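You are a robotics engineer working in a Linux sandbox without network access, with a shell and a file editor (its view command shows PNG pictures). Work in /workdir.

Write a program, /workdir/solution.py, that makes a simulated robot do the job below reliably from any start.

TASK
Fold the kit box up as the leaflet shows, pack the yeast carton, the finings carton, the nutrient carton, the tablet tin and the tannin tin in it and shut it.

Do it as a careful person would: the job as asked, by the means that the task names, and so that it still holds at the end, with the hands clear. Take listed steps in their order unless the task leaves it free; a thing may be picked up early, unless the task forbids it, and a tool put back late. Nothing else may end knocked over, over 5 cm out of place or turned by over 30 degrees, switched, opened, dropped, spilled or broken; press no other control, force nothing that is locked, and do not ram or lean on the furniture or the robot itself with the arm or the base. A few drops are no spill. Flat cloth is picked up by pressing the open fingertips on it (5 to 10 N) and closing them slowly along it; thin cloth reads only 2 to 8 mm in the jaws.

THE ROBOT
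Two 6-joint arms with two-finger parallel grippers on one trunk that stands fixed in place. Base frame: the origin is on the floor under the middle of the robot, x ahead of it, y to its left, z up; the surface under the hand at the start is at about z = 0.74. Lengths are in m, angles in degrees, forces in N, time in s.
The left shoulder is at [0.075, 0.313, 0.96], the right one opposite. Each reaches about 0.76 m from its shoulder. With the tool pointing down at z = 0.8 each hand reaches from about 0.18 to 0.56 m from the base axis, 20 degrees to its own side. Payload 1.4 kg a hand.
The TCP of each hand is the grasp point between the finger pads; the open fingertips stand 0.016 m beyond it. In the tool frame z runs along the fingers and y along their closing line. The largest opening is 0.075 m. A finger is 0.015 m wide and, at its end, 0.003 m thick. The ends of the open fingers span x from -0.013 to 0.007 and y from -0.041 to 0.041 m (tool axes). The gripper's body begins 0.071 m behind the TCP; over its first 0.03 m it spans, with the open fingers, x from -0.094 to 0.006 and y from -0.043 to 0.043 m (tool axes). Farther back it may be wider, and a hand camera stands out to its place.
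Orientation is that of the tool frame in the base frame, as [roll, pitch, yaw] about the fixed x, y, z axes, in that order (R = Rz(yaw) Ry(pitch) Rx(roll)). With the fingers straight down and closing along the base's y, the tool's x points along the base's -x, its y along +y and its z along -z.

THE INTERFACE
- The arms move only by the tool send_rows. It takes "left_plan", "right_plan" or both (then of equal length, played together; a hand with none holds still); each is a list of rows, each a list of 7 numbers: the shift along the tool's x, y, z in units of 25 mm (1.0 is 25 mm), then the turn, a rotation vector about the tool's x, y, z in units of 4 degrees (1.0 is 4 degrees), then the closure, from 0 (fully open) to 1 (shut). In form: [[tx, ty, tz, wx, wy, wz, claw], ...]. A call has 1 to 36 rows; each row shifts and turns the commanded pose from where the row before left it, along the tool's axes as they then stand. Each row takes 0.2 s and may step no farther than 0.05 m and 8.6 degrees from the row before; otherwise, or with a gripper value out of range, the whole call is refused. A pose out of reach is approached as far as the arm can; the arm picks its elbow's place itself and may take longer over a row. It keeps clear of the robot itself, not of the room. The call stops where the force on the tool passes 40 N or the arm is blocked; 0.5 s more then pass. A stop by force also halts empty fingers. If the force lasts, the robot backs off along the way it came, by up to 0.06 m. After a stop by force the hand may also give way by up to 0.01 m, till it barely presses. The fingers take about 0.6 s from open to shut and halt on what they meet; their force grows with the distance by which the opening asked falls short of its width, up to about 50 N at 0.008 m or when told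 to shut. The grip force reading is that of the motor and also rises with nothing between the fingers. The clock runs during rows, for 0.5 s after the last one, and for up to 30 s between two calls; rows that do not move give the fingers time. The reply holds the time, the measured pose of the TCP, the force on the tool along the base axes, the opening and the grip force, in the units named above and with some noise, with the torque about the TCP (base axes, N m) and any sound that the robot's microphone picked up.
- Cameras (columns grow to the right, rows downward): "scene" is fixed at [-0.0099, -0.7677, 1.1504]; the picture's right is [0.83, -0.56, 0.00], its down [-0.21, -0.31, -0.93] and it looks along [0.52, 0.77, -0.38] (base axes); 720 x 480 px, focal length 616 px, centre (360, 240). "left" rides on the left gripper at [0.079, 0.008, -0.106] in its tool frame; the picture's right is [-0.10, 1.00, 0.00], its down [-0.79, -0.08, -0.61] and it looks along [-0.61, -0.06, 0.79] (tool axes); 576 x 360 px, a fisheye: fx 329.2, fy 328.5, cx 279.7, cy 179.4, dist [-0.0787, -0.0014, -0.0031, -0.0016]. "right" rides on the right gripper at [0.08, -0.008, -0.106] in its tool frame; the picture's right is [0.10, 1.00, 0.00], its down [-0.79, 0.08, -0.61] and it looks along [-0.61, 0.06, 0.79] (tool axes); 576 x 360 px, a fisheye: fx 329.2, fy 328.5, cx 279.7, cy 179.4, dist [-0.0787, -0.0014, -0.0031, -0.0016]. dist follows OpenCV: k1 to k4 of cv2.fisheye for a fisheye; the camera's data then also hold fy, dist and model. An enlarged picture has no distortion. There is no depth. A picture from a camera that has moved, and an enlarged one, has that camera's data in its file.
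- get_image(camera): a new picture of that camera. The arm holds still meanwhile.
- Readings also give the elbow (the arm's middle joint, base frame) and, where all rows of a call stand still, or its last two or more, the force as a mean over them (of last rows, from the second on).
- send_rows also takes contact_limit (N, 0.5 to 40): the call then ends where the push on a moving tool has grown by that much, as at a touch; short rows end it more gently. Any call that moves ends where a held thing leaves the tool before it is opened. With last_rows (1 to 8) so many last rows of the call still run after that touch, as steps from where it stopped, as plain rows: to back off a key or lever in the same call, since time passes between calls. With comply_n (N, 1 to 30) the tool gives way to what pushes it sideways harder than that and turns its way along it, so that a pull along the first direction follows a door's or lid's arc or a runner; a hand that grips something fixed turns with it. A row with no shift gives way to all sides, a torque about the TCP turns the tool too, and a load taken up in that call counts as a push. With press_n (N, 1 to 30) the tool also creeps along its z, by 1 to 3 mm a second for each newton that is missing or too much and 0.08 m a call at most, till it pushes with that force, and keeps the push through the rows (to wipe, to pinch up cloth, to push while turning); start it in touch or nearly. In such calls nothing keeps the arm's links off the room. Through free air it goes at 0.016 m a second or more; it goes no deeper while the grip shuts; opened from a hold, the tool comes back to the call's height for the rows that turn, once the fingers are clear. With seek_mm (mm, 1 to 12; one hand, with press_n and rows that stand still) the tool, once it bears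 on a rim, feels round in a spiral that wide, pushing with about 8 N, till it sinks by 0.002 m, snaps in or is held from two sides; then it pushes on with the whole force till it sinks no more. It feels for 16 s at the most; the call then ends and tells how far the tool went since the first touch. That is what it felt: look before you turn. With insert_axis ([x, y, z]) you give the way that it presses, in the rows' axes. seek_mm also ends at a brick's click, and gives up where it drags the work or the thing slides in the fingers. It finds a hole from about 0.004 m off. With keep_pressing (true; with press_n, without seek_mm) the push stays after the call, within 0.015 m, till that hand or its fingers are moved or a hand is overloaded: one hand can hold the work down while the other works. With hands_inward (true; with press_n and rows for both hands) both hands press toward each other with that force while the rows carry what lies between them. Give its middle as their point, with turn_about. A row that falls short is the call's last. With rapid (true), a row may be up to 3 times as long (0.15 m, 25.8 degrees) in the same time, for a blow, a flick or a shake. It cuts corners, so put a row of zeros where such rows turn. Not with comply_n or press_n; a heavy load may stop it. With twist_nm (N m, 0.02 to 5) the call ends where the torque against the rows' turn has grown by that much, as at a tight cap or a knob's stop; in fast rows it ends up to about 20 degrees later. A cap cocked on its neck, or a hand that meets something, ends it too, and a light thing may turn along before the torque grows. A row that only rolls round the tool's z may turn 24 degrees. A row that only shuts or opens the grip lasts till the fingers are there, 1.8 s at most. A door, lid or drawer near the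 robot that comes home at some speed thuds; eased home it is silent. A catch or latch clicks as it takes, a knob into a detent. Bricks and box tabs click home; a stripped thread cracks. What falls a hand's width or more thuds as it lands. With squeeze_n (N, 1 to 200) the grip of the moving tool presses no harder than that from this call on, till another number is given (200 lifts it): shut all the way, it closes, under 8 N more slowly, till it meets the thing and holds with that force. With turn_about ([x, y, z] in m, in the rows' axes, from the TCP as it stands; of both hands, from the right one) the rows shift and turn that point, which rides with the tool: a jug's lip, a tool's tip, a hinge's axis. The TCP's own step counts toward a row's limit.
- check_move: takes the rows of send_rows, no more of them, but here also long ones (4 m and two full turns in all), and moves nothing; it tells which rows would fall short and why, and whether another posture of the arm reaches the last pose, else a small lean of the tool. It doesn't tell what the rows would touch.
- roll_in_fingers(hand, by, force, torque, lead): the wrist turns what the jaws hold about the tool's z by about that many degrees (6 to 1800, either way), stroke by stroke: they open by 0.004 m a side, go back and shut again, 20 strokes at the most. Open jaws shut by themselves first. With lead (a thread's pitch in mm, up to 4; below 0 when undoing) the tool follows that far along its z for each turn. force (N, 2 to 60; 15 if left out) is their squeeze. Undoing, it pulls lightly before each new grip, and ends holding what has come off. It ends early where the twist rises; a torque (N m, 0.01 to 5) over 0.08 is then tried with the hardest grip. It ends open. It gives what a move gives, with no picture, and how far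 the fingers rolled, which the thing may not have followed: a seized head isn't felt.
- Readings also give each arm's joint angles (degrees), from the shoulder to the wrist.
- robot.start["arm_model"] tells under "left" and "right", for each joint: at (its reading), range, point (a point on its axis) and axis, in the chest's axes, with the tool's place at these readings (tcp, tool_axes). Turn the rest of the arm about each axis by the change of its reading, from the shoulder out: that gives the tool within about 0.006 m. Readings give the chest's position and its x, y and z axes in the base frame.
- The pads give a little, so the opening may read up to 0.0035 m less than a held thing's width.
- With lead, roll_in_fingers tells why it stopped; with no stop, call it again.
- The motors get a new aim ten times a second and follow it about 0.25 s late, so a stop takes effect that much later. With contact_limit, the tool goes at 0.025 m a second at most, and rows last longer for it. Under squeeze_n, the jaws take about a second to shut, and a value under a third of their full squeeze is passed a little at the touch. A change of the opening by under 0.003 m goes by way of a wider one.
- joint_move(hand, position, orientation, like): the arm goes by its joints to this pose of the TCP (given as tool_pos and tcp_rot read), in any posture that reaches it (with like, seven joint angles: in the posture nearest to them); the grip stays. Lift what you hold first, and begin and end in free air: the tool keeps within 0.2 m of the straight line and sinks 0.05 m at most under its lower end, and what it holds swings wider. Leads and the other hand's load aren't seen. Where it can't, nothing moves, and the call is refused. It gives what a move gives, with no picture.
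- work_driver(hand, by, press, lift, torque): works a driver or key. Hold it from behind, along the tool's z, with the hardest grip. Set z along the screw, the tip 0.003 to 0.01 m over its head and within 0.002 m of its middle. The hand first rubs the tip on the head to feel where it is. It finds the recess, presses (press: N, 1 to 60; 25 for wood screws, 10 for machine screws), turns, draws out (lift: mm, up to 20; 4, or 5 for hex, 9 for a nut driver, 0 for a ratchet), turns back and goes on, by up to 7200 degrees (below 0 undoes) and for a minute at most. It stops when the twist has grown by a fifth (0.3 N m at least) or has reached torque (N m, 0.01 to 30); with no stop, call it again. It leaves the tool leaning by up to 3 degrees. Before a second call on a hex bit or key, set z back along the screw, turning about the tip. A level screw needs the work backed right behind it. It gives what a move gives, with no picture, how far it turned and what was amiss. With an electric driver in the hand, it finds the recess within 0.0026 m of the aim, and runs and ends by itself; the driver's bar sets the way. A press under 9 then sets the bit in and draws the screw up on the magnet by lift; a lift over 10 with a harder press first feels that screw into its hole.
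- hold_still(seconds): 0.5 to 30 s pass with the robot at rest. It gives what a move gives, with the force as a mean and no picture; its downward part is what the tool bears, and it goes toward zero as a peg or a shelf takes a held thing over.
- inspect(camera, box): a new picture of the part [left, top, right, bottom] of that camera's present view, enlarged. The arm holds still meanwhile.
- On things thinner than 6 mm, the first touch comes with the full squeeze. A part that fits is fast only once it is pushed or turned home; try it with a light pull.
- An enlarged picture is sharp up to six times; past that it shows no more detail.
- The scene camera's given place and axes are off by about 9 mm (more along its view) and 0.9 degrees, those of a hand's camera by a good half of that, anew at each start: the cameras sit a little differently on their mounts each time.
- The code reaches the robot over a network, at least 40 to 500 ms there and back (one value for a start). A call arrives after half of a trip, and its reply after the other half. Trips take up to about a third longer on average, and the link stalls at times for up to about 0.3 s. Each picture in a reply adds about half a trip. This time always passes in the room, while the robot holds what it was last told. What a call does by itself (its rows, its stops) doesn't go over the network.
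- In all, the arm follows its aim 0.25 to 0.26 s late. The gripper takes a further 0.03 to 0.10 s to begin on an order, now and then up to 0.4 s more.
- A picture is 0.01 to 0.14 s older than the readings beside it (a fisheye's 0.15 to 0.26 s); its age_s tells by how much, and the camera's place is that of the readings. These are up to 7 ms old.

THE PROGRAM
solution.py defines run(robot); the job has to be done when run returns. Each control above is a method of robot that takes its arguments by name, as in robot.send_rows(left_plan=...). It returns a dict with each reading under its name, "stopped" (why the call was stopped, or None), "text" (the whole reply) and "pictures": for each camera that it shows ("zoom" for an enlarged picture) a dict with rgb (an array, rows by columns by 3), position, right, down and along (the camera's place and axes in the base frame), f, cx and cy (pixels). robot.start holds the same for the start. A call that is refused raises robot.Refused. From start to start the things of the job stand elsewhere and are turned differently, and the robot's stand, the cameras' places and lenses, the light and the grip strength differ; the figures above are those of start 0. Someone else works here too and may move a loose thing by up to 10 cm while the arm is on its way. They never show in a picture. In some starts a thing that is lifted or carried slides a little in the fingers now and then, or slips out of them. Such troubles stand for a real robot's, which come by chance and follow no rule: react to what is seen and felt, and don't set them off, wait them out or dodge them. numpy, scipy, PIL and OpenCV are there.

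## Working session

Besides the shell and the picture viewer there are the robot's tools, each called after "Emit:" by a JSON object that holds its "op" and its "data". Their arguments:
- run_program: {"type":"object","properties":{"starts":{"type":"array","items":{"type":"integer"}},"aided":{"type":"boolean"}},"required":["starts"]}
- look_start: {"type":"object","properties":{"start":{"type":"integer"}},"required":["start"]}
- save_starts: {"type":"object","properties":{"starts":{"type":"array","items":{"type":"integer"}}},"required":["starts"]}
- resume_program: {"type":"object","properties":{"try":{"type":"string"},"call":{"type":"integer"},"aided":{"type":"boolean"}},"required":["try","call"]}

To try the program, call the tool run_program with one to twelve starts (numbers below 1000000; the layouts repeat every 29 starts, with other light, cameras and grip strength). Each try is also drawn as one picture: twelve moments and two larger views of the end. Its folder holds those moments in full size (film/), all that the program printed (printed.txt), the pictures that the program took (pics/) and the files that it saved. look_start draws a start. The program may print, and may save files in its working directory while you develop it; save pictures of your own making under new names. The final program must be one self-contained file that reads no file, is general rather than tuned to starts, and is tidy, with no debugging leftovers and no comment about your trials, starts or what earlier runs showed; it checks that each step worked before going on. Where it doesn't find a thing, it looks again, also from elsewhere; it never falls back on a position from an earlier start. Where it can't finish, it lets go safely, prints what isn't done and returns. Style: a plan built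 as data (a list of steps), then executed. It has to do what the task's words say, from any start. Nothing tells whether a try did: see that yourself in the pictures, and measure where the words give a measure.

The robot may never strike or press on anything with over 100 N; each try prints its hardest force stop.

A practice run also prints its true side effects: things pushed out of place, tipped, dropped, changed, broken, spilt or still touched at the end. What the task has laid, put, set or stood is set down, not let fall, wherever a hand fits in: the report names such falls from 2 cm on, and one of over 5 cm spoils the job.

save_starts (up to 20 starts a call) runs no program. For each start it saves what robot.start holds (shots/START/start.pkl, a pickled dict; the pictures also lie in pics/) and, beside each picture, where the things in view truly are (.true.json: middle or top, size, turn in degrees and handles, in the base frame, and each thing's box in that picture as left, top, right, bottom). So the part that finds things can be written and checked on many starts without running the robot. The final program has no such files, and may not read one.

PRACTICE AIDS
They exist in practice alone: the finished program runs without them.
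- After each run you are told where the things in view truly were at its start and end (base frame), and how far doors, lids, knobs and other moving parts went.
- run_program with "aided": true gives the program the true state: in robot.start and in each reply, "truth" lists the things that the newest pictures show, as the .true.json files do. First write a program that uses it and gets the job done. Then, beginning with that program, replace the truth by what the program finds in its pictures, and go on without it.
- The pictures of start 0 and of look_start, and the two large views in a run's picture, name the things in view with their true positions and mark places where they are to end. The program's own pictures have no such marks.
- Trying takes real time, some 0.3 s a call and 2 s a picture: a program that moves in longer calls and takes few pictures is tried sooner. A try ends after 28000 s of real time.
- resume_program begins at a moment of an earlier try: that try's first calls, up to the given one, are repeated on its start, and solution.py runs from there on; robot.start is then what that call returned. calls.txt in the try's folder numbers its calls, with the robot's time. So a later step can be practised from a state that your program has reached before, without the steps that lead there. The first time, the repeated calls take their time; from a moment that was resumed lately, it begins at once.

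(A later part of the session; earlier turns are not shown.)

```bash
cd /workdir/dev; sed -n 420,720p steps.py
```

```text
        grips = [grip for grip in grips + self.drag_options() if grip.rate(self.room)[0] > -0.05]
        if not grips:
            return False
        motions, cost = self.motions()
        if grips[0].how['move'] == self.drag:
            motions, cost = (part[motions[:, 0, 0] > 0.999] for part in (motions, cost))
        holds = np.array([np.minimum(grip.rate(self.room, motions), grip.rate(self.room)) for grip in grips])
        chosen = np.argmax(np.minimum(rate(motions), holds.max(0) + 0.12) - cost)
        self.robot.say('arrange', rate(np.eye(4)[None]), rate(motions[[chosen]]), (apply(motions[chosen], self.box.frame()[:3, 3]) - self.box.frame()[:3, 3]) * 1000, np.degrees(rotvec(motions[chosen][:3, :3])[2]))
        if np.allclose(motions[chosen], np.eye(4)):
            return False
        grip, motion = grips[np.argmax(holds[:, chosen])], motions[chosen]
        self.make_way(Option(grip.arm, [grip.ways[1], Way(motion @ grip.ways[1].tool, 0.03)], self.box))
        grip.how['move'](grip, motion)
        self.box.set_frame(motion @ self.box.frame())
        self.locate(grip.arm)
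        return True

    def drag_options(self):
        """While no wall stands, the open fingertips press on the floor to move the blank."""
        if max(self.box.angles['side+'], self.box.angles['side-']) > 50:
            return []
        ways = [Way(self.box.frame() @ hand([x, y, CARD], -UP, turn(UP, yaw) @ [1, 0, 0]), 0.07)
                for x, y, yaw in itertools.product((0.0, -0.04, 0.04), (0.055,), range(0, 360, 90))]
        return [Option(arm, [lifted(way, 0.04), way], self.box, move=self.drag) for arm in self.arms for way in ways]

    def drag(self, grip, motion):
        arm, mover, (above, way) = grip.arm, self.mover, grip.ways
        self.travel(arm, above)
        mover.line(arm, lifted(way, 0.006), 0.012, free=True)
        start, end = Way(way.tool, way.opening, -6 * UP), Way(motion @ way.tool, way.opening, -6 * UP)
        mover.follow(arm, [lifted(way, 0.002), Way(way.tool, way.opening, -3 * UP), start])
        shift = (end.tool - start.tool)[:3, 3]
        start.force = end.force = start.force + 2 * shift / (np.linalg.norm(shift) + 0.005)
        mover.follow(arm, between(start, end, 0.008, 2.5), rest=3)
        self.let_up(arm)

    def take_wall(self, grip):
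        arm, (above, way) = grip.arm, grip.ways[:2]
        self.travel(arm, above)
        self.mover.line(arm, way, 0.012, free=True)
        self.mover.trim(arm, 0.002)
        self.squeeze(arm, Way(way.tool, 0.0), 20)

    def leave_wall(self, arm, way):
        self.mover.follow(arm, [way], rest=4)
        self.mover.line(arm, Way(way.tool @ pose(position=(0, 0, -0.05)), way.opening), free=True)

    def slide(self, grip, motion):
        arm, mover, way = grip.arm, self.mover, grip.ways[1]
        self.take_wall(grip)
        start, end = Way(lifted(way, 0.003).tool, 0.0), Way(motion @ lifted(way, 0.003).tool, 0.0)
        mover.follow(arm, [start] + between(start, end, 0.01, 3), rest=2)
        mover.trim(arm, 0.003, 1)
        self.leave_wall(arm, Way(motion @ way.tool, 0.03))

    # ---- folding a flap with one hand
    def flap_options(self, name):
        options = []
        for arm, along, side, lean in itertools.product(self.arms, FLAPS[name][1], (1, -1), (30,) if name == 'top' else (49, 42, 35)):
            if name in ('top', 'front') and along * side < 0:
                continue
            c = Crease(self.box, name, along, side)
            ways = [c.way(0, 0.06, lift=0.045), c.way(-6, 0.06), c.way(lean + 2, 0.045), c.way(lean, 0.003)]
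            if name == 'front':
                c.pin = -0.002
                ways = [c.way(0, FULL_OPENING, lift=0.06), c.way(-6, 0.06), c.way(lean + 2, 0.053)]
            elif self.folded(name) > 66:
                c.pin, lean = FLAPS[name][0] + 0.006, min(lean, 42)
                ways[2:] = [c.way(lean - 4, 0.05), c.way(lean - 4, 0.02)]
            touch = (name, 'top', 'inner', 'front ear+', 'front ear-') if name in ('top', 'front') else (name,)
            options.append(Option(arm, ways, self.box, touch, (49 - lean) / 140 * (name != 'top') + (abs(along - np.mean(FLAPS[name][1]))) / 3,
                                  crease=c, lean=lean, kind=(arm.side, along, side)))
        return options

    def squeeze(self, arm, way, force):
        self.mover.follow(arm, [way], rest=6, squeeze_n=force)

    def stroke(self, arm, name, crease, lean):
        """Grip a flap between its edge and its crease, and lean the hand toward the parent panel."""
        mover, length, rest = self.mover, FLAPS[name][0], self.folded(name)
        flat, reach = rest < 20, length * np.cos(np.radians(rest))
        crease.frame, crease.level, crease.pin = self.box.frame(), 0.0, 0.009
        wide = reach + crease.pin + 0.008 + min(rest, 30) / 10000
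        if name == 'front':
            crease.pin, wide = -0.002, FULL_OPENING
            mover.line(arm, crease.way(-2.8, wide, lift=0.03), free=True)
            crease.pin, wide = 0.008, 0.07
        mover.line(arm, crease.way(-2.8, wide, lift=0.007), 0.006, free=True)
        mover.trim(arm)
        mover.follow(arm, [crease.way(-2.8, wide, lift=0.003), crease.way(-2.8, wide, lift=0.001)]
                     + [crease.way(-2.8, wide, force, 0.4) for force in (3, 3, 6, 12)])
        press, share = (21, 0.45) if flat else (14, 0.7)
        crease.pin, crease.level, tilt = crease.measure(arm)
        arm.rebase(crease.way(tilt, wide))
        mover.follow(arm, [crease.way(tilt, wide, press, share)])
        press -= np.clip(arm.force[2] - press - 1, 0, 6)
        crease.pin, ask = 0.003, reach - (0.005 if name == 'top' and flat else 0.007 if rest < 25 else 0.01)
        self.squeeze(arm, crease.way(tilt, reach - 0.002, press, share, pull=2 * flat, ask=ask), 20)
        while flat and arm.opening > reach + 0.001 and share > 0.2:
            share -= 0.16
            mover.follow(arm, [crease.way(tilt, reach - 0.002, press, share, ask=ask)], rest=3)
        leaned = 0
        crease.pin, span = crease.measure(arm)[0], arm.opening
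        if not flat or span > reach - 0.0055:
            leaned = min(lean, FLAPS[name][2] - np.degrees(np.arccos(min(1, span / length))))
            mover.follow(arm, [crease.way(tilt, span, press, 0.8, pull=2 * flat, ask=ask)]
                         + [crease.way(tilt + t, span, press - t * (press - 10) / 50, 1, pull=2 * flat, ask=ask)
                            for t in np.linspace(2, leaned + 3, 10)])
        if name not in ('top', 'front') and rest > 16:
            leaned, ask = self.close_on(arm, name, crease, leaned, lean, ask)
        (crease.pin, height, tilt), span = crease.measure(arm), arm.opening
        if span < 0.006:
            back, held = -6, arm.tool()
            mover.follow(arm, [Way(crease.turned(t - tilt) @ held, 0.0, -3 * UP) for t in np.linspace(tilt, back, 8)])
        else:
            back = max(0.0, leaned - 22 - rest / 3)
            mover.follow(arm, [crease.way(t, span, 6, ask=ask) for t in np.linspace(leaned, back, 7)])
        crease.level = max(crease.level, min(crease.measure(arm)[1], 0.02))
        crease.pin, wide = crease.measure(arm)[0], span + 0.024
        crease.pin += 0.008
        mover.follow(arm, [crease.way(back, span + (wide - span) * s, lift=lift, ask=min(wide, FULL_OPENING))
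                           for s, lift in ((0.4, 0.002), (1, 0.006), (1, 0.012))]
                     + [crease.way(back * (1 - s), wide, lift=0.012 + 0.036 * s, ask=min(wide, FULL_OPENING)) for s in (0.25, 0.5, 0.75, 1)])

    def close_on(self, arm, name, crease, leaned, lean, ask):
        """Close the jaws step by step, so that the outer one sweeps the flap up; returns the hand's lean and the opening asked."""
        length, _, farthest = FLAPS[name]
        crease.pin = crease.measure(arm)[0]
        while arm.opening > 0.005:
            span, held, ask = arm.opening, ask, max(0.0, min(ask - 0.004, arm.opening - 0.012))
            crease.pin += 0.001
            tilts = np.linspace(leaned, min(lean, farthest - np.degrees(np.arccos(ask / length))), 4)[1:]
            if tilts[-1] < leaned:
                self.mover.follow(arm, [crease.way(t, span, 9, ask=held) for t in tilts])
            leaned = tilts[-1]
            self.squeeze(arm, crease.way(leaned + 1, max(0.003, ask + 0.003), 9, ask=ask), 30)
            if arm.opening > span - 0.004:
                break
        return leaned, ask

    def overfold(self, arm, name, crease, lean):
        """Pin the parent panel well inside the crease and close the jaws, so that the flap goes far past upright."""
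        mover, length, rest = self.mover, FLAPS[name][0], self.folded(name)
        crease.frame, crease.level, crease.pin = self.box.frame(), 0.0, length + 0.007
        tilts = np.linspace(14, max(14, crease.sweeping(length, rest, lean)[0] - 6), 20)
        pins = (0.072 - length * np.cos(np.radians(rest - tilts))) / np.cos(np.radians(tilts))
        tilt = tilts[(pins >= crease.pin) | (tilts == tilts[0])][-1]
        crease.pin = min(crease.pin, pins[tilts == tilt][0])
        mover.line(arm, crease.way(0, FULL_OPENING, lift=0.06), free=True)
        mover.follow(arm, [crease.way(tilt * s, FULL_OPENING, lift=0.006 + 0.054 * (1 - s)) for s in np.linspace(0.15, 1, 7)], free=True)
        mover.follow(arm, [crease.way(tilt, FULL_OPENING, lift=0.002)] + [crease.way(tilt, FULL_OPENING, force) for force in (3, 8, 14)])
        crease.pin = crease.measure(arm)[0]

        def holding(fold):
            return crease.way(*crease.sweeping(length, fold, lean), np.interp(fold, [110, 150], [14, 22]), np.interp(fold, [120, 165], [1, 0.4]))
        first = next(fold for fold in np.arange(rest + 5, 122, 3) if fold > 112 or crease.sweeping(length, fold, lean)[1] < FULL_OPENING)
        if mover.follow(arm, between(mover.here(arm), holding(first)) + [holding(fold) for fold in np.linspace(first, 122, 4)[1:]], squeeze_n=25):
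            mover.follow(arm, [holding(122)] * 2)
        crease.pin = crease.measure(arm)[0]
        for fold in (145, 160, 170):
            self.squeeze(arm, holding(fold), 25)
        crease.pin = crease.measure(arm)[0]
        mover.follow(arm, [crease.way(t, min(span, FULL_OPENING), 5) for t, span in
                           [crease.sweeping(length, fold, lean) for fold in (135, 115, 95)] + [(22, FULL_OPENING), (15, FULL_OPENING)]]
                     + [crease.way(15 * (1 - s), FULL_OPENING, lift=0.06 * s) for s in (0.1, 0.25, 0.5, 0.75, 1)])

    def folded(self, name):
        return self.box.angles[name] + (self.box.angles['inner'] if name == 'top' else 0)

    def fold_flap(self, name, least):
        """Crease a flap, stroke by stroke, till it rests at this angle or more."""
        vain = []
        for _ in range(24):
            rest = self.folded(name)
            if rest > least:
                return True
            self.arrange([self.flap_options(name)])
            options = self.flap_options(name)
            for option in options:
                option.cost += 0.012 * vain.count(option.how['kind'])
            option = self.best(options)
            arm, crease, lean = option.arm, option.how['crease'], option.how['lean']
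            self.robot.say(name, option.how['kind'], lean, option.rate(self.room))
            self.make_way(option)
            self.travel(arm, option.ways[0])
            if rest > 66:
                self.overfold(arm, name, crease, lean)
                least, expected = least - 1, max(rest, 88)
            else:
                self.stroke(arm, name, crease, lean)
                expected = max(rest, min(rest + 15 if rest < 16 else 75, 0.55 * FLAPS[name][2]))
            self.locate(arm, {'top': expected - self.box.angles['inner'], 'inner': self.box.angles['inner']} if name == 'top' else {name: expected})
            vain = vain + [option.how['kind']] if self.folded(name) < rest + 4 else []
        return False

    def fold_sides(self, least):
        """The side wall that is the easier to get at comes first; the box can then be moved by it."""
        names = sorted(('side+', 'side-'), key=lambda name: -self.best(self.flap_options(name)).rate(self.room)[0])
        return all(self.fold_flap(name, least) for name in names)

    # ---- work for two hands
    def own_side(self, arm):
        """The way along the box's y toward this arm's side."""
        return (1 if arm is self.left else -1) * np.sign(np.cos(self.box.place[2]))

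    def hold_options(self, points, cost=0.0):
        options = []
        for arm, point, lean, swing, side in itertools.product(self.arms, points, (30, 45), (0, 35, -20), (1, -1)):
            away = turn(UP, swing if arm is self.left else -swing) @ [0, self.own_side(arm), 0]
            options.append(Option(arm, hold_ways(self.box, point, away, lean, side), self.box, cost=lean / 5000 + cost))
        return options

    def hold_down(self, hold, force, above=0.012):
        """Press the shut fingertips on the flat card."""
        def at(lift, press=0.0):
            return Way(lifted(hold.ways[-1], lift).tool, 0.0, [0, 0, -press])
        arm = hold.arm
        self.make_way(hold)
        self.travel(arm, at(above))
        self.mover.follow(arm, [at(lift) for lift in np.arange(above - 0.006, 0.004, -0.006)] + [at(0.002), at(0, 3), at(0, 3), at(0, force / 2), at(0, force)], rest=2)
        if abs(arm.force[2] - force) > 3:
            self.mover.follow(arm, [at(0, 2 * force - arm.force[2])], rest=2)

    def let_up(self, arm):
        here = arm.tool()
        away = unit(UP - here[:3, 2])
        self.mover.follow(arm, [Way(pose(position=away * lift) @ here, arm.asked) for lift in (0.004, 0.012, 0.03, 0.05, 0.07)])

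    def ear_options(self, name, flat):
        options = []
        spans = ((90, 150), (90, 90), (150, 150), (45, 45)) if flat else ((0, 90), (25, 90), (0, 55), (25, 55))
        for arm, side, (rank, turns), lean in itertools.product(self.arms, (1, -1), enumerate(spans), (0, 20)):
            how = (flat, side, turns, lean * self.own_side(arm))
            options.append(Option(arm, ear_ways(self.box, name, *how, True), self.box, (name, PANELS[name][0]),
                                  rank / 80 + lean / 1500, how=how))
        return options

    def turn_ear(self, name, least=62):
        """One hand holds the floor down, the other sweeps the ear in."""
        flat = least > 70

        def holds():
            return (self.hold_options([(0, y) for y in (-0.055, -0.025, 0.0, 0.025, 0.055)])
                    + self.hold_options([(0, y) for y in (-0.165, -0.11, 0.11, 0.17) if not flat], 0.15))
        for _ in range(3):
            if self.box.angles[name] > least:
                return True
            self.arrange(*[[[hold for hold in holds() if hold.arm is not arm and hold.cost < 0.1], works]
                           for arm in self.arms for works in [[work for work in self.ear_options(name, flat) if work.arm is arm]]])
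            hold, work = self.best_pair(holds(), self.ear_options(name, flat))
            arm = work.arm
            self.robot.say(name, arm.side, work.how['how'], apply(inv(self.box.frame()) @ hold.ways[-1].tool, [0, 0, TIP]) * 1000)
            self.hold_down(hold, 18)
            self.travel(arm, work.ways[0])
            ways = ear_ways(self.box, name, *work.how['how'])
            self.mover.line(arm, ways[1], 0.012, free=True)
            self.mover.follow(arm, ways[2:8])
            self.mover.follow(arm, ways[8:-6])
            self.mover.follow(arm, ways[-6:])
            self.let_up(hold.arm)
            self.park(hold.arm)
            self.locate(arm, {name: 93 if flat else 68})
        return self.box.angles[name] > least - 4

    def front_holds(self, places):
        return [hold for hold in self.hold_options(places) if self.own_side(hold.arm) > 0]

    def front_options(self, hinge, rest, ends):
        """Ways for the arm before the box to get a finger under a wall; ends gives the poses that follow."""
        options = []
        for arm, side, along in itertools.product(self.arms, (1, -1), (0.0, -0.025, 0.025)):
            if self.own_side(arm) < 0:
                front = Front(self.box, along, side, hinge)
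                options.append(Option(arm, front.nearing(rest)[::2] + ends(front), self.box,
                                      ('inner', 'top', 'front', 'front ear+', 'front ear-'), abs(along), front=front))
        return options

    def steer(self, arm, front, goal):
        """Correct the push by how far the wall is off its goal; returns the wall's angle."""
        angle, radius = front.measure(arm)
        front.push = np.clip(front.push + (angle - goal) * 0.1, -5, 5)
        self.robot.say('   goal', goal, 'est', angle, 'r', radius * 1000, 'push', front.push)
        return angle

    def push_up(self, places, hinge, rest, goal, ends):
        """One hand holds the card down at one of the places, the other gets under the wall and pushes it up to the goal."""
        self.arrange([self.front_holds(places), self.front_options(hinge, rest, ends)])
        hold, work = self.best_pair(self.front_holds(places), self.front_options(hinge, rest, ends))
        arm, front, angle = work.arm, work.how['front'], rest
        self.hold_down(hold, 20)
        self.travel(arm, work.ways[0])
        for way in front.nearing(rest)[1:]:
            self.mover.line(arm, way, 0.01, free=True)
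        for mark in np.arange(goal, rest + 12, -13)[::-1]:
            self.mover.follow(arm, [front.raising(a, rest) for a in np.linspace(angle, mark, int((mark - angle) / 4) + 2)[1:]])
            angle = mark
            self.steer(arm, front, mark)
        return arm, front

    def crease_top(self, least):
```

```bash
cd /workdir/dev; sed -n 720,983p steps.py
```

```text
    def crease_top(self, least):
        """Bend the crease at the front wall's top; a push square to the inner wall leaves that wall's own crease as it is."""
        first = self.folded('top')
        for attempt in range(3):
            rest, goal = self.folded('top'), min(100 + 0.75 * first + 8 * attempt, 128)
            if rest > least:
                return True
            arm, front = self.push_up([(x, -0.108) for x in (0.0, 0.02, -0.02)], TOP_Y, rest, goal, lambda front: [front.raising(goal, rest)])
            for _ in range(2):
                if self.steer(arm, front, goal) < goal - 5:
                    self.mover.follow(arm, [front.raising(goal, rest)] * 2)
            front.push = 0.0
            self.mover.follow(arm, [front.raising(angle, 70) for angle in np.linspace(goal, 58, 10)] + front.nearing(55)[1::-1])
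            self.let_up(self.other(arm))
            self.park(self.other(arm))
            self.locate(arm, {'top': 66 - self.box.angles['inner'], 'inner': self.box.angles['inner']})
        return self.folded('top') > least

    def roll_front(self):
        """Raise the front wall, roll its inner wall in and lock the tabs."""
        for _ in range(4):
            if self.box.angles['front'] > 80 or not self.fold_flap('front', 15):
                break
            arm, front = self.push_up([(0, y) for y in (-0.015, 0.005, 0.025)], -END_Y, self.box.angles['front'], UPRIGHT,
                                      lambda front: [front.rolling(front.STEEP), front.rolling(30), front.rolling(2, 0.015)])
            locked = self.straddle(arm, front) and self.lock_front(arm, front)
            height = front.height(arm)
            self.mover.follow(arm, [front.astride(0.012, opening, height) for opening in [arm.opening + 0.004] * 3 + [0.034] * 3])
            self.let_up(self.other(arm))
            self.mover.line(arm, front.astride(0.012, 0.034, 0.09), free=True)
            self.park(self.other(arm))
            self.locate(arm, {'front': 90, 'top': 85, 'inner': 95, 'front ear+': 90, 'front ear-': 90, 'side+': 89, 'side-': 89}
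                        if locked else {'front': 48, 'top': 55, 'inner': 50})
        return self.box.angles['front'] > 80

    def straddle(self, arm, front):
        """Roll the inner wall in, till the hand stands astride the doubled wall."""
        mover = self.mover

        def move(way):
            steps = between(mover.here(arm), way, 0.005, 4)
            mover.follow(arm, [Way(step.tool, opening, way.force) for step, opening in
                               zip(steps + steps[-1:], [arm.asked] + [step.opening for step in steps])], squeeze_n=45)
        for lean in (front.STEEP, 48, 38, 28, 17, 6):
            for _ in range(2):
                move(front.rolling(lean))
                if self.steer(arm, front, UPRIGHT) < UPRIGHT + 4:
                    break
        for _ in range(3):
            for press in (0, 3, 6):
                move(front.rolling(5, front.radius - 0.02, press))
                self.steer(arm, front, UPRIGHT)
                if front.height(arm) < 0.026:
                    return True
            for opening in (0.03, 0.026, 0.022, 0.018):
                self.squeeze(arm, front.way((0.002, front.height(arm)), 2, opening, (front.push / 3, -10)), 45)
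                if front.height(arm) < 0.026:
                    return True
            front.push /= 2
            mover.follow(arm, [front.way((0.008, front.height(arm) + 0.003), 5, opening) for opening in (0.018, 0.018, 0.03, 0.036)])
        return False

    def lock_front(self, arm, front):
        """One hand, astride the rolled wall, squeezes it till its tabs stand over the slots; the other presses them home."""
        mover, other = self.mover, self.other(arm)

        def astride(opening, ask, height=None, press=0.0, lean=0.0):
            return front.astride(opening, ask, height or front.height(arm), press, lean)
        mover.follow(arm, [astride(0.02, arm.asked)], rest=2)
        for lean in (0, 4, -4):
            mover.line(arm, astride(0.018, 0.026, 0.008), 0.005, rest=2)
            self.squeeze(arm, astride(0.01, 0.0, press=-3, lean=lean), 200)
            if arm.opening < 0.0098:
                break
        shut, slack = arm.opening, 0.0002
        if not 0.006 < shut < 0.013:
            return False
        for reach in (0.0, 0.006, -0.005):
            for _ in range(3):
                mover.follow(arm, [astride(0.01, shut + slack)], rest=5)
                if arm.opening < shut + 0.001 and arm.grip < 18:
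                    break
                slack += 0.0004 if arm.grip >= 18 else -0.0004
                self.squeeze(arm, astride(0.01, 0.0), 200)
            self.let_up(other)
            self.press_ridge(other, front, reach)
            if mover.clicks >= 2:
                break
            self.squeeze(arm, astride(0.01, 0.0), 200)
        return mover.clicks >= 2

    def ridge_options(self, arm, alongs, behind, reach=0.0):
        """Ways to lay a finger across the rolled wall's top, from behind it (1) or from before it (-1)."""
        options = []
        for along, swing, (lean, camera) in itertools.product(alongs, (0, 20, -20), ((55, 90), (55, -90), (46, 90), (46, -90), (36, 0))):
            slant = turn(UP, swing + 90 - 90 * behind) @ turn([-1, 0, 0], lean)
            tool = hand(np.zeros(3), slant @ -UP, slant @ turn(UP, camera) @ [0, -1, 0])
            edges = finger_edges(tool, 0.0)
            onward = behind * edges[:, 1]
            lowest = edges[np.argmax(onward - 2 * edges[:, 2] - (onward > onward[edges[:, 2].argmin()] + 0.013 + reach))]
            way = Way(self.box.frame() @ pose(position=[along, 0.005 - END_Y + 0.001 * behind, 0.0545] - lowest) @ tool, 0.0)
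            options.append(Option(arm, [lifted(way, 0.015), way], self.box, ('front', 'top', 'inner', 'front ear+', 'front ear-'),
                                  abs(swing) / 1000 + (lean == 46) * 0.03))
        return options

    def press_ridge(self, arm, front, reach):
        """Press the rolled wall's top down till both tabs have clicked."""
        mover, beside = self.mover, self.cloud(self.other(arm))
        ridge = max(self.ridge_options(arm, front.camera_side * np.array([0.06, 0.074]), 1, reach),
                    key=lambda o: min(o.rate(self.room)[0], self.room.apart(self.room.postures(arm, o.ways)[1], beside) + 0.1 - o.cost))
        above, way = ridge.ways
        self.robot.say('ridge', ridge.rate(self.room), self.room.apart(self.room.postures(arm, ridge.ways)[1], beside), ridge.cost)
        onward = self.box.frame()[:3, :3] @ [0, -1, 0]
        behind = Way(pose(position=-0.04 * onward + 0.01 * UP) @ above.tool, 0.0)
        mover.line(arm, lifted(behind, 0.015), free=True)
        mover.line(arm, above, 0.012, free=True)
        mover.trim(arm, 0.002)
        mover.follow(arm, [lifted(way, 0.009), lifted(way, 0.004)] + [Way(way.tool, 0.0, [0, 0, -3])] * 2)
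        for press in (9, 15, 22):
            if mover.clicks < 2 and arm.tool()[2, 3] > way.tool[2, 3] - 0.012:
                mover.follow(arm, [Way(way.tool, 0.0, (press - less) * (0.25 * onward - UP)) for less in (3, 0)], rest=3)
        mover.follow(arm, [Way(way.tool, 0.0, -5 * UP), way, above])

    # ---- the lid
    def floor_holds(self):
        return [hold for hold in self.hold_options([(0, y) for y in (0.0, 0.02, 0.035)]) if self.own_side(hold.arm) < 0]

    def pushing_options(self, marks):
        options = []
        for arm, camera, swing in itertools.product(self.arms, (60, -60, 90, -90, 120, -120), (0, -20, 20, -40, 40)):
            if self.own_side(arm) > 0:
                lid = Lid(self.box, camera, swing)
                ways = lid.nearing(*marks(lid)[0][:3]) + [lid.way(*mark) for mark in marks(lid)]
                option = Option(arm, ways, self.box, ('back', 'lid', 'flap', 'wing+', 'wing-', 'back ear+', 'back ear-', 'side+', 'side-'),
                                abs(swing) / 1000 + abs(abs(camera) - 90) / 1000, lid=lid, marks=marks)
                option.keep_off([Slab(self.box.frame(), [-1, -1, -1], [1, 1, 0])])
                options.append(option)
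        return options

    def push_lid(self, option):
        arm, lid = option.arm, option.how['lid']
        self.robot.say('push', option.rate(self.room), option.cost, lid.camera, lid.swing)
        self.travel(arm, option.ways[0])
        marks = option.how['marks'](lid)
        for way in lid.nearing(*marks[0][:3])[1:]:
            self.mover.line(arm, way, 0.012, free=True)
        for pair in zip(marks, marks[1:]):
            self.mover.follow(arm, lid.path(*pair))
        return marks[-1]

    def raise_back(self):
        """One hand holds the floor down, the other gets under the lid and pushes the back wall upright."""
        angles, hold = self.box.angles, None
        for _ in range(5):
            if angles['back'] > 32:
                break
            flat = angles['back'] + angles['lid'] < 8
            marks = Lid.prising if flat else Lid.raising
            if hold is None:
                self.arrange([self.floor_holds(), self.pushing_options(marks)])
                hold = self.best(self.floor_holds())
                self.hold_down(hold, 20)
            work = self.best(self.pushing_options(marks))
            arm, lid = work.arm, work.how['lid']
            back = [(18, 12, lid.FOOT, 0)] if flat else [(65, 10, 0.09, 0), (46, 3, lid.FAR, 0)]
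            self.mover.follow(arm, lid.path(self.push_lid(work), *back))
            for way in lid.nearing(*back[-1][:3])[::-1]:
                self.mover.line(arm, way, free=True)
            self.locate(arm, {'back': 14 if flat else 42, 'lid': 5})
        if hold:
            self.let_up(hold.arm)
        return angles['back'] > 32

    def ridge_holds(self):
        arm = self.left if self.own_side(self.left) < 0 else self.right
        holds = self.ridge_options(arm, (0.0, -0.03, 0.03), -1)
        for hold in holds:
            hold.keep_off([Slab(self.box.panel('flap', back=90, lid=55), [-WING_X, FLAP_Y, 0], [WING_X, FLAP_END, CARD])])
        return holds

    def tuck_options(self):
        options = []
        for arm, along, side in itertools.product(self.arms, (0.0, -0.02, 0.02), (1, -1)):
            if self.own_side(arm) < 0:
                tuck = Tuck(self.box, along, side)
                options.append(Option(arm, [lifted(tuck.way(0, 0.02), 0.04), tuck.way(0.4), tuck.way(1), tuck.seated()], self.box,
                                      HINGES, abs(along), tuck=tuck))
        return options

    def lower_lid(self):
        """One hand holds the front wall down while the other pushes the lid over, till its wings are inside the box."""
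        self.arrange([self.ridge_holds(), self.pushing_options(Lid.shutting), self.tuck_options()])
        hold, work = self.best(self.ridge_holds()), self.best(self.pushing_options(Lid.shutting))
        self.robot.say('shut', hold.rate(self.room), work.rate(self.room))
        self.hold_down(hold, 16)
        arm, lid = work.arm, work.how['lid']
        back, angle, radius, push = self.push_lid(work)
        for _ in range(4):
            short = angle - lid.measure(arm)
            self.robot.say('  short', short, push)
            if short < 3:
                break
            push += min(0.2 * short, 2.0)
            self.mover.follow(arm, [lid.way(back, angle, radius, push)], rest=2)
        if short > 5:
            self.let_up(hold.arm)
            return None
        self.mover.follow(arm, [lid.way(90, angle, radius, 5.5)], rest=2)
        self.let_up(hold.arm)
        self.locate(hold.arm, {'back': 90, 'lid': 60, 'flap': self.box.angles['flap']})
        return lid

    def tuck_flap(self, lid):
        """One hand keeps the lid down while the other leads the flap in behind the front wall."""
        mover, work = self.mover, self.best(self.tuck_options())
        arm, tuck, other = work.arm, work.how['tuck'], self.other(work.arm)
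        self.robot.say('tuck', work.rate(self.room), tuck.along, tuck.camera_side)
        tuck.take()
        self.travel(arm, lifted(tuck.way(0, 0.02), 0.04))
        mover.line(arm, tuck.way(0, 0.012), 0.012, free=True)
        mover.trim(arm, 0.002)
        mover.line(arm, tuck.way(0), 0.004)

        def both(ways, shares, pushes):
            holds = [lid.way(90, max(58, tuck.lid(share) - 2), lid.NEAR, 5, push) for share, push in zip(shares, pushes)]
            mover.send({hand: hand.aims(rows + rows[-1:]) for hand, rows in ((arm, ways), (other, holds))})

        def carry(shares):
            both([tuck.way(share) for share in shares], shares, [tuck.stage(share)[2].real for share in shares])
            short = tuck.measure(arm)[0] - tuck.stage(shares[-1])[0]
            self.robot.say('   share', shares[-1], 'short', short * 1000, 'elev', tuck.measure(arm)[1], tuck.stage(shares[-1])[1], tuck.more)
            tuck.more = np.clip(tuck.more + 250 * short, -4, 5)
            return short
        marks = (0, 0.2, 0.4, 0.56, 0.68)
        for a, b in zip(marks, marks[1:]):
            short = carry(np.linspace(a, b, 6)[1:])
        for _ in range(3):
            if short > 0.003:
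                short = carry([marks[-1]] * 2)
        carry(np.linspace(marks[-1], 1, 7)[1:])
        ways = between(tuck.way(1), tuck.seated(press=3), 0.001)
        both(ways, [1] * len(ways), np.linspace(tuck.stage(1)[2].real, 0, len(ways) + 1)[1:])
        mover.follow(other, [lid.way(90, 78, radius, off=off) for radius, off in ((lid.NEAR, 0.003), (lid.NEAR, 0.012), (0.07, 0.02), (lid.TOP, 0.015))])
        mover.follow(other, [lid.way(90, angle, lid.TOP, push) for angle, push in ((76, 0), (79, 0), (82, 3), (84, 6), (86, 10), (88, 14))], rest=3)
        mover.follow(arm, [tuck.seated(lift, press) for lift, press in ((0.002, -4), (0.008, -6), (0.015, -5), (0.024, 0), (0.035, 0), (0.06, 0))])
        mover.follow(other, [lid.way(90, 90, lid.TOP, 18)], rest=3)
        mover.follow(other, [lid.way(90, 90, lid.TOP, push) for push in (10, 4, 0)])

    def is_shut(self):
        return self.box.angles['back'] + self.box.angles['lid'] > 174 and self.box.angles['flap'] > 70

    def shut_lid(self):
        pusher = self.left if self.own_side(self.left) > 0 else self.right
        for _ in range(4):
            lid = self.lower_lid()
            if lid:
                self.tuck_flap(lid)
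            self.let_up(pusher)
            self.box.angles.update(back=60, lid=60)
            self.park(pusher)
            self.locate(self.other(pusher), {'back': 88, 'lid': 93, 'flap': 86} if lid else {'back': 50, 'lid': 30})
            if self.is_shut():
                return True
        return False
```

```bash
cd /workdir/dev; cat plan.py pack.py room.py model.py
```

```text
# ---------------------------------------------------------------- the job
TABLE = 0.74
LOOKOUTS = ((0.33, -0.2), (0.3, -0.36), (0.33, -0.04), (0.42, -0.28), (0.42, -0.1))


def find_blank(job):
    """Look down on the table from one place after another, till the flat blank is recognised."""
    arm, views = job.right, [(picture, read_camera(picture)) for picture in job.robot.start['pictures'].values()]
    job.park(job.left)
    for x, y in LOOKOUTS:
        tool = hand([x, y, TABLE + 0.26], [-0.35, 0, -1], [-1, 0, 0])
        job.mover.swing(arm, arm.solve(tool, seed_for(arm, tool))[0], FULL_OPENING)
        views.append((job.robot.get_image(camera=arm.side)['pictures'][arm.side], arm.camera()))
        matches = []
        for place in blank_candidates(views, TABLE):
            seen = match_flat(views[-1][0], inv(job.box.frame(place)) @ views[-1][1], 0.036)[1]
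            matches.append((0 if seen is None else seen[3].sum(), tuple(place)))
        job.robot.say('blank', [(round(w), np.round(p, 2)) for w, p in matches])
        if max(matches)[0] > 30:
            job.box.place = np.array(max(matches)[1])
            return True
    return False


def survey_table(job):
    """Calibrate both arms on the flat blank, and map what stands round it."""
    survey, views = Survey(job.mover, job.box), []
    for arm in job.arms:
        job.park(job.other(arm))
        for q in survey.poses(arm, 12):
            job.mover.swing(arm, q, FULL_OPENING)
            survey.look(arm)
        if survey.review(arm) < 5:
            return False
        job.robot.say('scatter', np.array(survey.scatter(arm)) * 1000)
        own = [(picture, arm.camera(state)) for state, picture in survey.pictures[arm]]
        arm.card, views = np.median(card_colour(own, job.box), 0), views + own
    scan_room(job.room, views, job.box)
    job.park(job.left)
    return True


def make_plan(job):
    """The steps: what is done, the function that does it and tells whether it worked, and its arguments."""
    packer = Packer(job)
    return [('fold both side walls up', job.fold_sides, 86),
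            *[('turn an ear in', job.turn_ear, ear, 62) for ear in ('front ear+', 'front ear-', 'back ear-', 'back ear+')],
            ('lift the inner wall off the table', job.fold_flap, 'top', 14),
            ("crease the front wall's top", job.crease_top, 58),
            ('roll the front wall over and lock its tabs', job.roll_front),
            *[('press a back ear home', job.turn_ear, ear, 82) for ear in ('back ear-', 'back ear+')],
            *[("fold a lid's wing in", job.fold_flap, wing, 88) for wing in ('wing+', 'wing-')],
            ('fold the tuck flap in', job.fold_flap, 'flap', 50),
            ('raise the back wall and the lid', job.raise_back),
            *[('pack the ' + name, packer.pack, name) for name in GOODS],
            ('shut the lid', job.shut_lid)]


# ---------------------------------------------------------------- packing
def grip_way(frame, opening, lean, cant, camera_side):
    """Open fingers round a thing that stands on this frame, closing along the frame's y."""
    slant = turn([0, 1, 0], lean) @ turn([1, 0, 0], cant)
    tool = hand(slant @ [0.003 * camera_side, 0, -0.008], slant @ -UP, slant @ [camera_side, 0, 0])
    return Way(frame @ pose(position=(0.004 - hand_points(tool, opening)[:, 2].min()) * UP) @ tool, opening)


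class Packer:
    """Moves the goods from wherever they lie to their places in the box."""
    OVER = 0.085      # how high a thing is carried

    def __init__(self, job):
        self.job, self.box, self.room, self.mover = job, job.box, job.room, job.mover
        self.tray = job.room.things['tray']
        self.goods = {}

    def look(self, arm, target, distance):
        """Look down on a spot and note the goods that lie there."""
        picture, camera = self.job.view(arm, target, (distance, distance + 0.04),
                                        lambda cameras: -12 * np.linalg.norm((cameras[:, :3, 3] - target)[:, :2], axis=1))
        found = {name: find_good(name, picture, camera, arm.card, self.box.table + CARD) for name in GOODS}
        found = {name: good for name, good in found.items() if good and good.misfit < 0.004}
        self.goods.update(found)
        return found

    def nearer_arm(self, point):
        return self.job.left if point[1] > -0.05 else self.job.right

    def find(self, name):
        """Look where the thing was last seen, then on the tray, in the box and all over the table."""
        spots = [self.goods[name].frame[:3, 3]] if name in self.goods else []
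        spots += [self.tray.frame[:3, 3], self.box.frame()[:3, 3]]
        spots += sorted((np.array([x, y, self.box.table]) for x in (0.3, 0.5) for y in (-0.35, -0.1, 0.15, 0.38)),
                        key=lambda spot: np.linalg.norm(spot - spots[0]))
        self.goods.pop(name, None)
        for spot in spots:
            arm = self.nearer_arm(spot)
            self.job.park(self.job.other(arm))
            if name in self.look(arm, spot, 0.27):
                return self.goods[name]
        return None

    def is_packed(self, good):
        return (np.abs(apply(inv(self.box.frame()) @ good.frame, good.corners())[:, :2]) < (0.09, 0.066)).all()

    def setting_options(self, name, arm, width, lean=0, camera_side=1):
        ways = [grip_way(self.box.frame() @ pose(turn(UP, yaw), [*GOODS[name][2], CARD]), width + 0.012, lean, 0, camera_side) for yaw in (0, 180)]
        return [Option(arm, [lifted(way, self.OVER), way], self.box) for way in ways]

    def taking_options(self, good):
        others = [other.slab() for name, other in self.goods.items() if name != good.name]
        options = []
        for yaw in range(0, 180, 30 if good.round else 90):
            width = good.size[0 if yaw == 90 else 1]
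            for arm, lean, cant, side in itertools.product(self.job.arms, (0, 15, -15, 30, -30), (0, 12, -12), (1, -1)) if width < 0.058 else ():
                way = grip_way(good.frame @ pose(turn(UP, yaw)), min(width + 0.022, FULL_OPENING), lean, cant, side)
                option = Option(arm, [lifted(way, 0.04), way], self.box, cost=abs(lean) / 1000 + abs(cant) / 250 + 4 * (width - good.size[:2].min()),
                                width=width, lean=lean, side=side)
                option.keep_off(others)
                options.append(option)
        return options

    def choose(self, good):
        """The way to take a thing and the way to set it down that go best together."""
        best = (-np.inf, None, None)
        for rate, taking in sorted(((option.rate(self.room)[0], option) for option in self.taking_options(good)), key=lambda pair: -pair[0]):
            if rate > best[0]:
                setting = self.job.best(self.setting_options(good.name, taking.arm, taking.how['width'], taking.how['lean'], taking.how['side']))
                best = max(best, (min(rate, setting.rate(self.room)[0] - taking.cost), taking, setting), key=lambda choice: choice[0])
        return best

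    def carry(self, good):
        """Take a thing, if it still lies where it was seen, and set it down in the box."""
        job, mover = self.job, self.mover
        self.room.things.pop('tray')
        rate, taking, setting = self.choose(good)
        self.room.things['tray'] = self.tray
        arm, width, (above, way) = taking.arm, taking.how['width'], taking.ways
        job.robot.say(good.name, arm.side, rate, taking.how, good.misfit * 1000)
        job.park(job.other(arm))
        job.travel(arm, Way(lifted(way, 0.06).tool, FULL_OPENING))
        again = find_good(good.name, job.robot.get_image(camera=arm.side)['pictures'][arm.side], arm.camera(), arm.card, self.box.table + CARD)
        if again is None or again.misfit > 0.004:
            return
        self.goods[good.name], shift = again, (again.frame - good.frame)[:3, 3]
        job.robot.say('  shift', shift * 1000, again.misfit * 1000)
        if np.linalg.norm(shift) > 0.025 or not good.round and abs(again.frame[:3, 0] @ good.frame[:3, 1]) > 0.3:
            return
        way = Way(pose(position=shift) @ way.tool, way.opening)
        mover.line(arm, lifted(way, 0.028), 0.012, free=True)
        mover.trim(arm, 0.002)
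        mover.line(arm, way, 0.008)
        job.squeeze(arm, Way(way.tool, 0.0), 25)
        if abs(arm.opening - width) > 0.007:
            mover.follow(arm, [way], rest=4)
            mover.line(arm, lifted(way, 0.06), free=True)
            return
        mover.line(arm, Way(lifted(way, self.OVER).tool, 0.0), 0.012)
        above, way = (Way(way.tool, 0.0) for way in setting.ways)
        job.travel(arm, above, 0.035)
        if arm.opening < width - 0.007:
            return
        mover.line(arm, lifted(way, 0.03), 0.012)
        mover.trim(arm, 0.002)
        mover.follow(arm, between(mover.here(arm), way, 0.006) + [Way(way.tool, 0.0, -2.5 * UP)], rest=2)
        rests = Way(arm.tool(), 0.0)
        mover.follow(arm, [rests] + [Way(rests.tool, setting.ways[1].opening)], rest=5)
        mover.line(arm, setting.ways[0], 0.012, free=True)
        self.goods[good.name] = Good(good.name, self.box.frame() @ pose(position=[*GOODS[good.name][2], CARD]), good.size, 0.0)

    def pack(self, name):
        for _ in range(7):
            good = self.find(name)
            if good is None or self.is_packed(good):
                return good is not None
            arm = self.nearer_arm(good.frame[:3, 3])
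            self.job.arrange([[option for lean in (0, 20) for side in (1, -1) for option in self.setting_options(other, arm, 0.036, lean, side)]
                              for other in GOODS if other == name or 'tin' in other])
            self.carry(good)
        return False


# ---------------------------------------------------------------- room to move
# A finger from its end on: place along the tool's z, its back along x, its thickness
FINGER = np.array([(0.016, -0.007, 0.003), (0.0, -0.018, 0.008), (-0.015, -0.028, 0.012), (-0.03, -0.04, 0.016),
                   (-0.045, -0.06, 0.02), (-0.052, -0.094, 0.02), (-0.065, -0.094, 0.023)])


def make_hand(spacing):
    """Points on the hand (tool frame), and the way each goes as the jaws open."""
    def row(a, b):
        return np.linspace(a, b, 2 + int(np.abs(np.subtract(a, b)).max() / spacing))
    rows = np.unique(np.vstack([row(a, b) for a, b in zip(FINGER, FINGER[1:])]).round(6), axis=0)
    finger = np.array([(x, y, z) for z, back, thick in rows for x in row(back, 0.007) for y in (0.0, thick)])
    body = list(itertools.product(row(-0.094, 0.006), row(-0.043, 0.043), (-0.071, -0.101)))
    body += itertools.product(row(0.025, 0.098), (-0.02, 0.02), (-0.09, -0.125))
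    body += [(-0.044 + 0.034 * np.cos(a), 0.034 * np.sin(a), z) for a in np.arange(6) * np.pi / 3 for z in (-0.13, -0.165)]
    return (np.vstack([finger, finger * [1, -1, 1], body]),
            np.outer([0.5] * len(finger) + [-0.5] * len(finger) + [0.0] * len(body), [0, 1, 0]))


HAND, HAND_OPENS = make_hand(0.036)
SKIN, SKIN_OPENS = make_hand(0.012)
LINKS = np.array([[1 - s, s, 0, 0] for s in (0.5, 0.75)] + [[0, 1 - s, s, 0] for s in np.linspace(0, 1, 6)]
                 + [[0, 0, 0.5, 0.5], [0, 0, 0, 1]])
CELL = 0.005
GRID = np.stack(np.meshgrid(np.arange(0.0, 0.9, CELL), np.arange(-0.8, 0.7, CELL), indexing='ij'), -1)
GIRTH = np.r_[np.zeros(len(HAND)), np.full(len(LINKS), 0.038)]


def hand_points(tool, opening):
    return apply(tool, HAND + HAND_OPENS * opening)


def skin_points(ways):
    return np.vstack([apply(way.tool, SKIN + SKIN_OPENS * way.opening) for way in ways])


def finger_edges(tool, opening):
    """Points close together along the fingers' outer edges."""
    rows = np.vstack([np.linspace(a, b, 8, endpoint=False) for a, b in zip(FINGER[:4], FINGER[1:])])
    return apply(tool, [(x, side * (opening / 2 + thick), z) for z, back, thick in rows for x in (back, 0.007) for side in (1, -1)])


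def footprint(box):
    """Points round the parts of the box that lie low, in the base frame."""
    points = []
    for name, frame in panel_frames(box.angles).items():
        outline = np.c_[PANELS[name][3], np.zeros(len(PANELS[name][3]))]
        for a, b in zip(outline, np.roll(outline, 1, 0)):
            points += list(apply(frame, np.linspace(a, b, 1 + int(np.linalg.norm(b - a) / 0.03), endpoint=False)))
    return apply(box.frame(), [point for point in points if point[2] < 0.06])


class Slab:
    """A block that the arms keep clear of."""

    def __init__(self, frame, low, high):
        self.frame, self.low, self.high = frame, np.array(low, float), np.array(high, float)

    def distance(self, points):
        local = apply(inv(self.frame), points)
        outside = np.maximum(self.low - local, local - self.high)
        return np.linalg.norm(np.maximum(outside, 0), axis=-1) + np.minimum(outside.max(-1), 0)


def panel_slabs(box, skip=(), low=False):
    """The panels that stand up from the table; with low, the flat ones too."""
    slabs = []
    for name, frame in panel_frames(box.angles).items():
        outline = np.array(PANELS[name][3])
        if name not in skip and (low or apply(frame, np.c_[outline, np.zeros(len(outline))])[:, 2].max() > 0.008):
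            slabs.append(Slab(box.frame() @ frame, [*outline.min(0), -0.002], [*outline.max(0), CARD + 0.002]))
    return slabs


class Room:
    """What is in the arms' way."""

    def __init__(self):
        self.board = Slab(np.eye(4), [-0.3, -0.455, 0.825], [0.155, 0.455, 0.882])      # the robot's shoulder board
        self.things, self.table, self.edge = {}, None, None
        self.free = np.zeros(GRID.shape[:2])      # distance from each point of the table to the nearest thing or edge

    def map(self):
        points = np.dstack([GRID, np.full(GRID.shape[:2], self.table)])
        free = points[..., 0] > max(self.edge, self.board.high[0] - 0.02)
        for slab in self.things.values():
            free &= slab.distance(points) > 0.001
        self.free = (distance_transform_edt(free) - distance_transform_edt(~free)) * CELL

    def margin(self, points):
        cells = np.round((points[..., :2] - GRID[0, 0]) / CELL).astype(int)
        return self.free[np.clip(cells[..., 0], 0, len(GRID) - 1), np.clip(cells[..., 1], 0, GRID.shape[1] - 1)]

    @staticmethod
    def postures(arm, ways, motions=np.eye(4)[None]):
        """For each motion of each way: how far the joints keep from their ends (radians), and points on the arm."""
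        tools = (motions[:, None] @ np.array([way.tool for way in ways])).reshape(-1, 4, 4)
        q, spare, joints = arm.chain.inverse(tools)
        q = q - arm.errors[:6]
        free = np.minimum(np.minimum(q - arm.chain.low, arm.chain.high - q).min(1) - 0.03, 8 * (spare - 0.008))
        local = np.tile(HAND + HAND_OPENS * np.array([way.opening for way in ways])[:, None, None], (len(motions), 1, 1))
        return free, np.concatenate([local @ tools[:, :3, :3].transpose(0, 2, 1) + tools[:, None, :3, 3], LINKS @ joints], 1)

    @staticmethod
    def apart(points, others):
        """Ease of two arms beside each other."""
        tree = [cKDTree(others[:, part].reshape(-1, 3)) for part in (GIRTH == 0, GIRTH > 0)]
        least = min((tree[0].query(points)[0] - GIRTH).min(), (tree[1].query(points)[0] - GIRTH - GIRTH.max() - 0.015).min())
        return 10 * (least - 0.025)

    def ease(self, arm, ways, motions=np.eye(4)[None]):
        """Above 0 where the arm can follow the ways, so moved, with room to spare; 0.1 is about 6 degrees or 1 cm."""
        free, points = self.postures(arm, ways, motions)
        points = points[free > -0.3]
        hands = points[:, GIRTH == 0]
        foot = np.linalg.norm(hands[..., :2] - arm.chain.points[0, :2], axis=-1) - 0.085
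        rooms = [np.where(hands[..., 2] > self.board.high[2], foot, 1.0), self.board.distance(hands) - 0.024]
        rooms += [slab.distance(points) - GIRTH - 0.012 for slab in self.things.values()]
        free[free > -0.3] = np.minimum(free[free > -0.3], 10 * np.hstack(rooms).min(1))
        return free.reshape(len(motions), -1).min(1)


# ---------------------------------------------------------------- the box blank
# Box frame: origin under the middle of the floor panel, x across to a side wall,
# y from the front wall to the lid, z up.  Lengths in m, fold angles in degrees.
CARD = 0.003
SIDE_X, END_Y, EAR_Y, WALL = 0.1015, 0.0815, 0.0785, 0.049
TOP_Y, INNER_Y, INNER_END = -0.1305, -0.137, -0.1848
LID_Y, FLAP_Y, FLAP_END, WING_X = 0.1305, 0.2835, 0.3235, 0.097
SIDE_END, WING_END = 0.150, 0.137


def mirrored(half):
    return half + [(-x, y) for x, y in half[::-1]]


def make_panels():
    """name: (parent, a point of the crease, direction away from the crease, outline)."""
    panels = {
        'floor': (None, None, None, mirrored([(SIDE_X, END_Y), (SIDE_X, -END_Y)])),
        'front': ('floor', (0, -END_Y), (0, -1), mirrored([(0.103, -END_Y), (0.103, TOP_Y)])),
        'top': ('front', (0, TOP_Y), (0, -1), mirrored([(0.099, TOP_Y), (0.099, INNER_Y)])),
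        'inner': ('top', (0, INNER_Y), (0, -1), mirrored([
            (0.099, INNER_Y), (0.096, INNER_END), (0.073, INNER_END), (0.071, -0.1875),
            (0.040, -0.1875), (0.038, INNER_END)])),
        'back': ('floor', (0, END_Y), (0, 1), mirrored([(SIDE_X, LID_Y), (SIDE_X, END_Y)])),
        'lid': ('back', (0, LID_Y), (0, 1), mirrored([(WING_X, FLAP_Y), (WING_X, LID_Y)])),
        'flap': ('lid', (0, FLAP_Y), (0, 1), mirrored([(0.0795, FLAP_END), (0.0905, FLAP_Y)])),
    }
    for s, tag in ((1, '+'), (-1, '-')):
        def own(points):
            return [(s * x, y) for x, y in points][::s]
        panels['side' + tag] = ('floor', (s * SIDE_X, 0), (s, 0), own([
            (SIDE_X, EAR_Y), (SIDE_END, EAR_Y), (SIDE_END, -EAR_Y), (SIDE_X, -EAR_Y)]))
        panels['front ear' + tag] = ('side' + tag, (s * 0.126, -EAR_Y), (0, -1), own([
            (0.1045, -EAR_Y), (0.148, -EAR_Y), (0.148, -0.119), (0.138, -0.1385), (0.1045, -0.1385)]))
        panels['back ear' + tag] = ('side' + tag, (s * 0.126, EAR_Y), (0, 1), own([
            (0.1045, 0.134), (0.138, 0.134), (0.148, 0.115), (0.148, EAR_Y), (0.1045, EAR_Y)]))
        panels['wing' + tag] = ('lid', (s * WING_X, 0.2), (s, 0), own([
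            (WING_X, 0.2765), (WING_END, 0.2612), (WING_END, 0.183), (0.1275, 0.165),
            (0.1165, 0.1485), (0.104, 0.1375), (WING_X, 0.1365)]))
    return panels


PANELS = make_panels()
HINGES = [name for name in PANELS if name != 'floor']


def crease(name):
    """A point and the axis of a panel's crease, on the flat blank."""
    _, point, outward, _ = PANELS[name]
    return np.array([*point, CARD / 2]), np.cross([*outward, 0.0], UP)


def panel_frames(angles):
    """Where each panel of the flat blank has gone, in the box frame."""
    frames = {'floor': np.eye(4)}
    for name in HINGES:
        frames[name] = frames[PANELS[name][0]] @ about(*crease(name), angles[name])
    return frames


class Box:
    """What is known of the box: its place on the table and its fold angles."""

    def __init__(self, x, y, yaw, table):
        self.place = np.array([x, y, yaw], float)
        self.table = table
        self.angles = dict.fromkeys(HINGES, 0.0)

    def frame(self, place=None):
        x, y, yaw = self.place if place is None else place
        return pose(rot([0, 0, yaw]), [x, y, self.table])

    def set_frame(self, frame):
        self.place = np.array([frame[0, 3], frame[1, 3], np.arctan2(frame[1, 0], frame[0, 0])])

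    def panel(self, name, **angles):
        return self.frame() @ panel_frames({**self.angles, **angles})[name]
```

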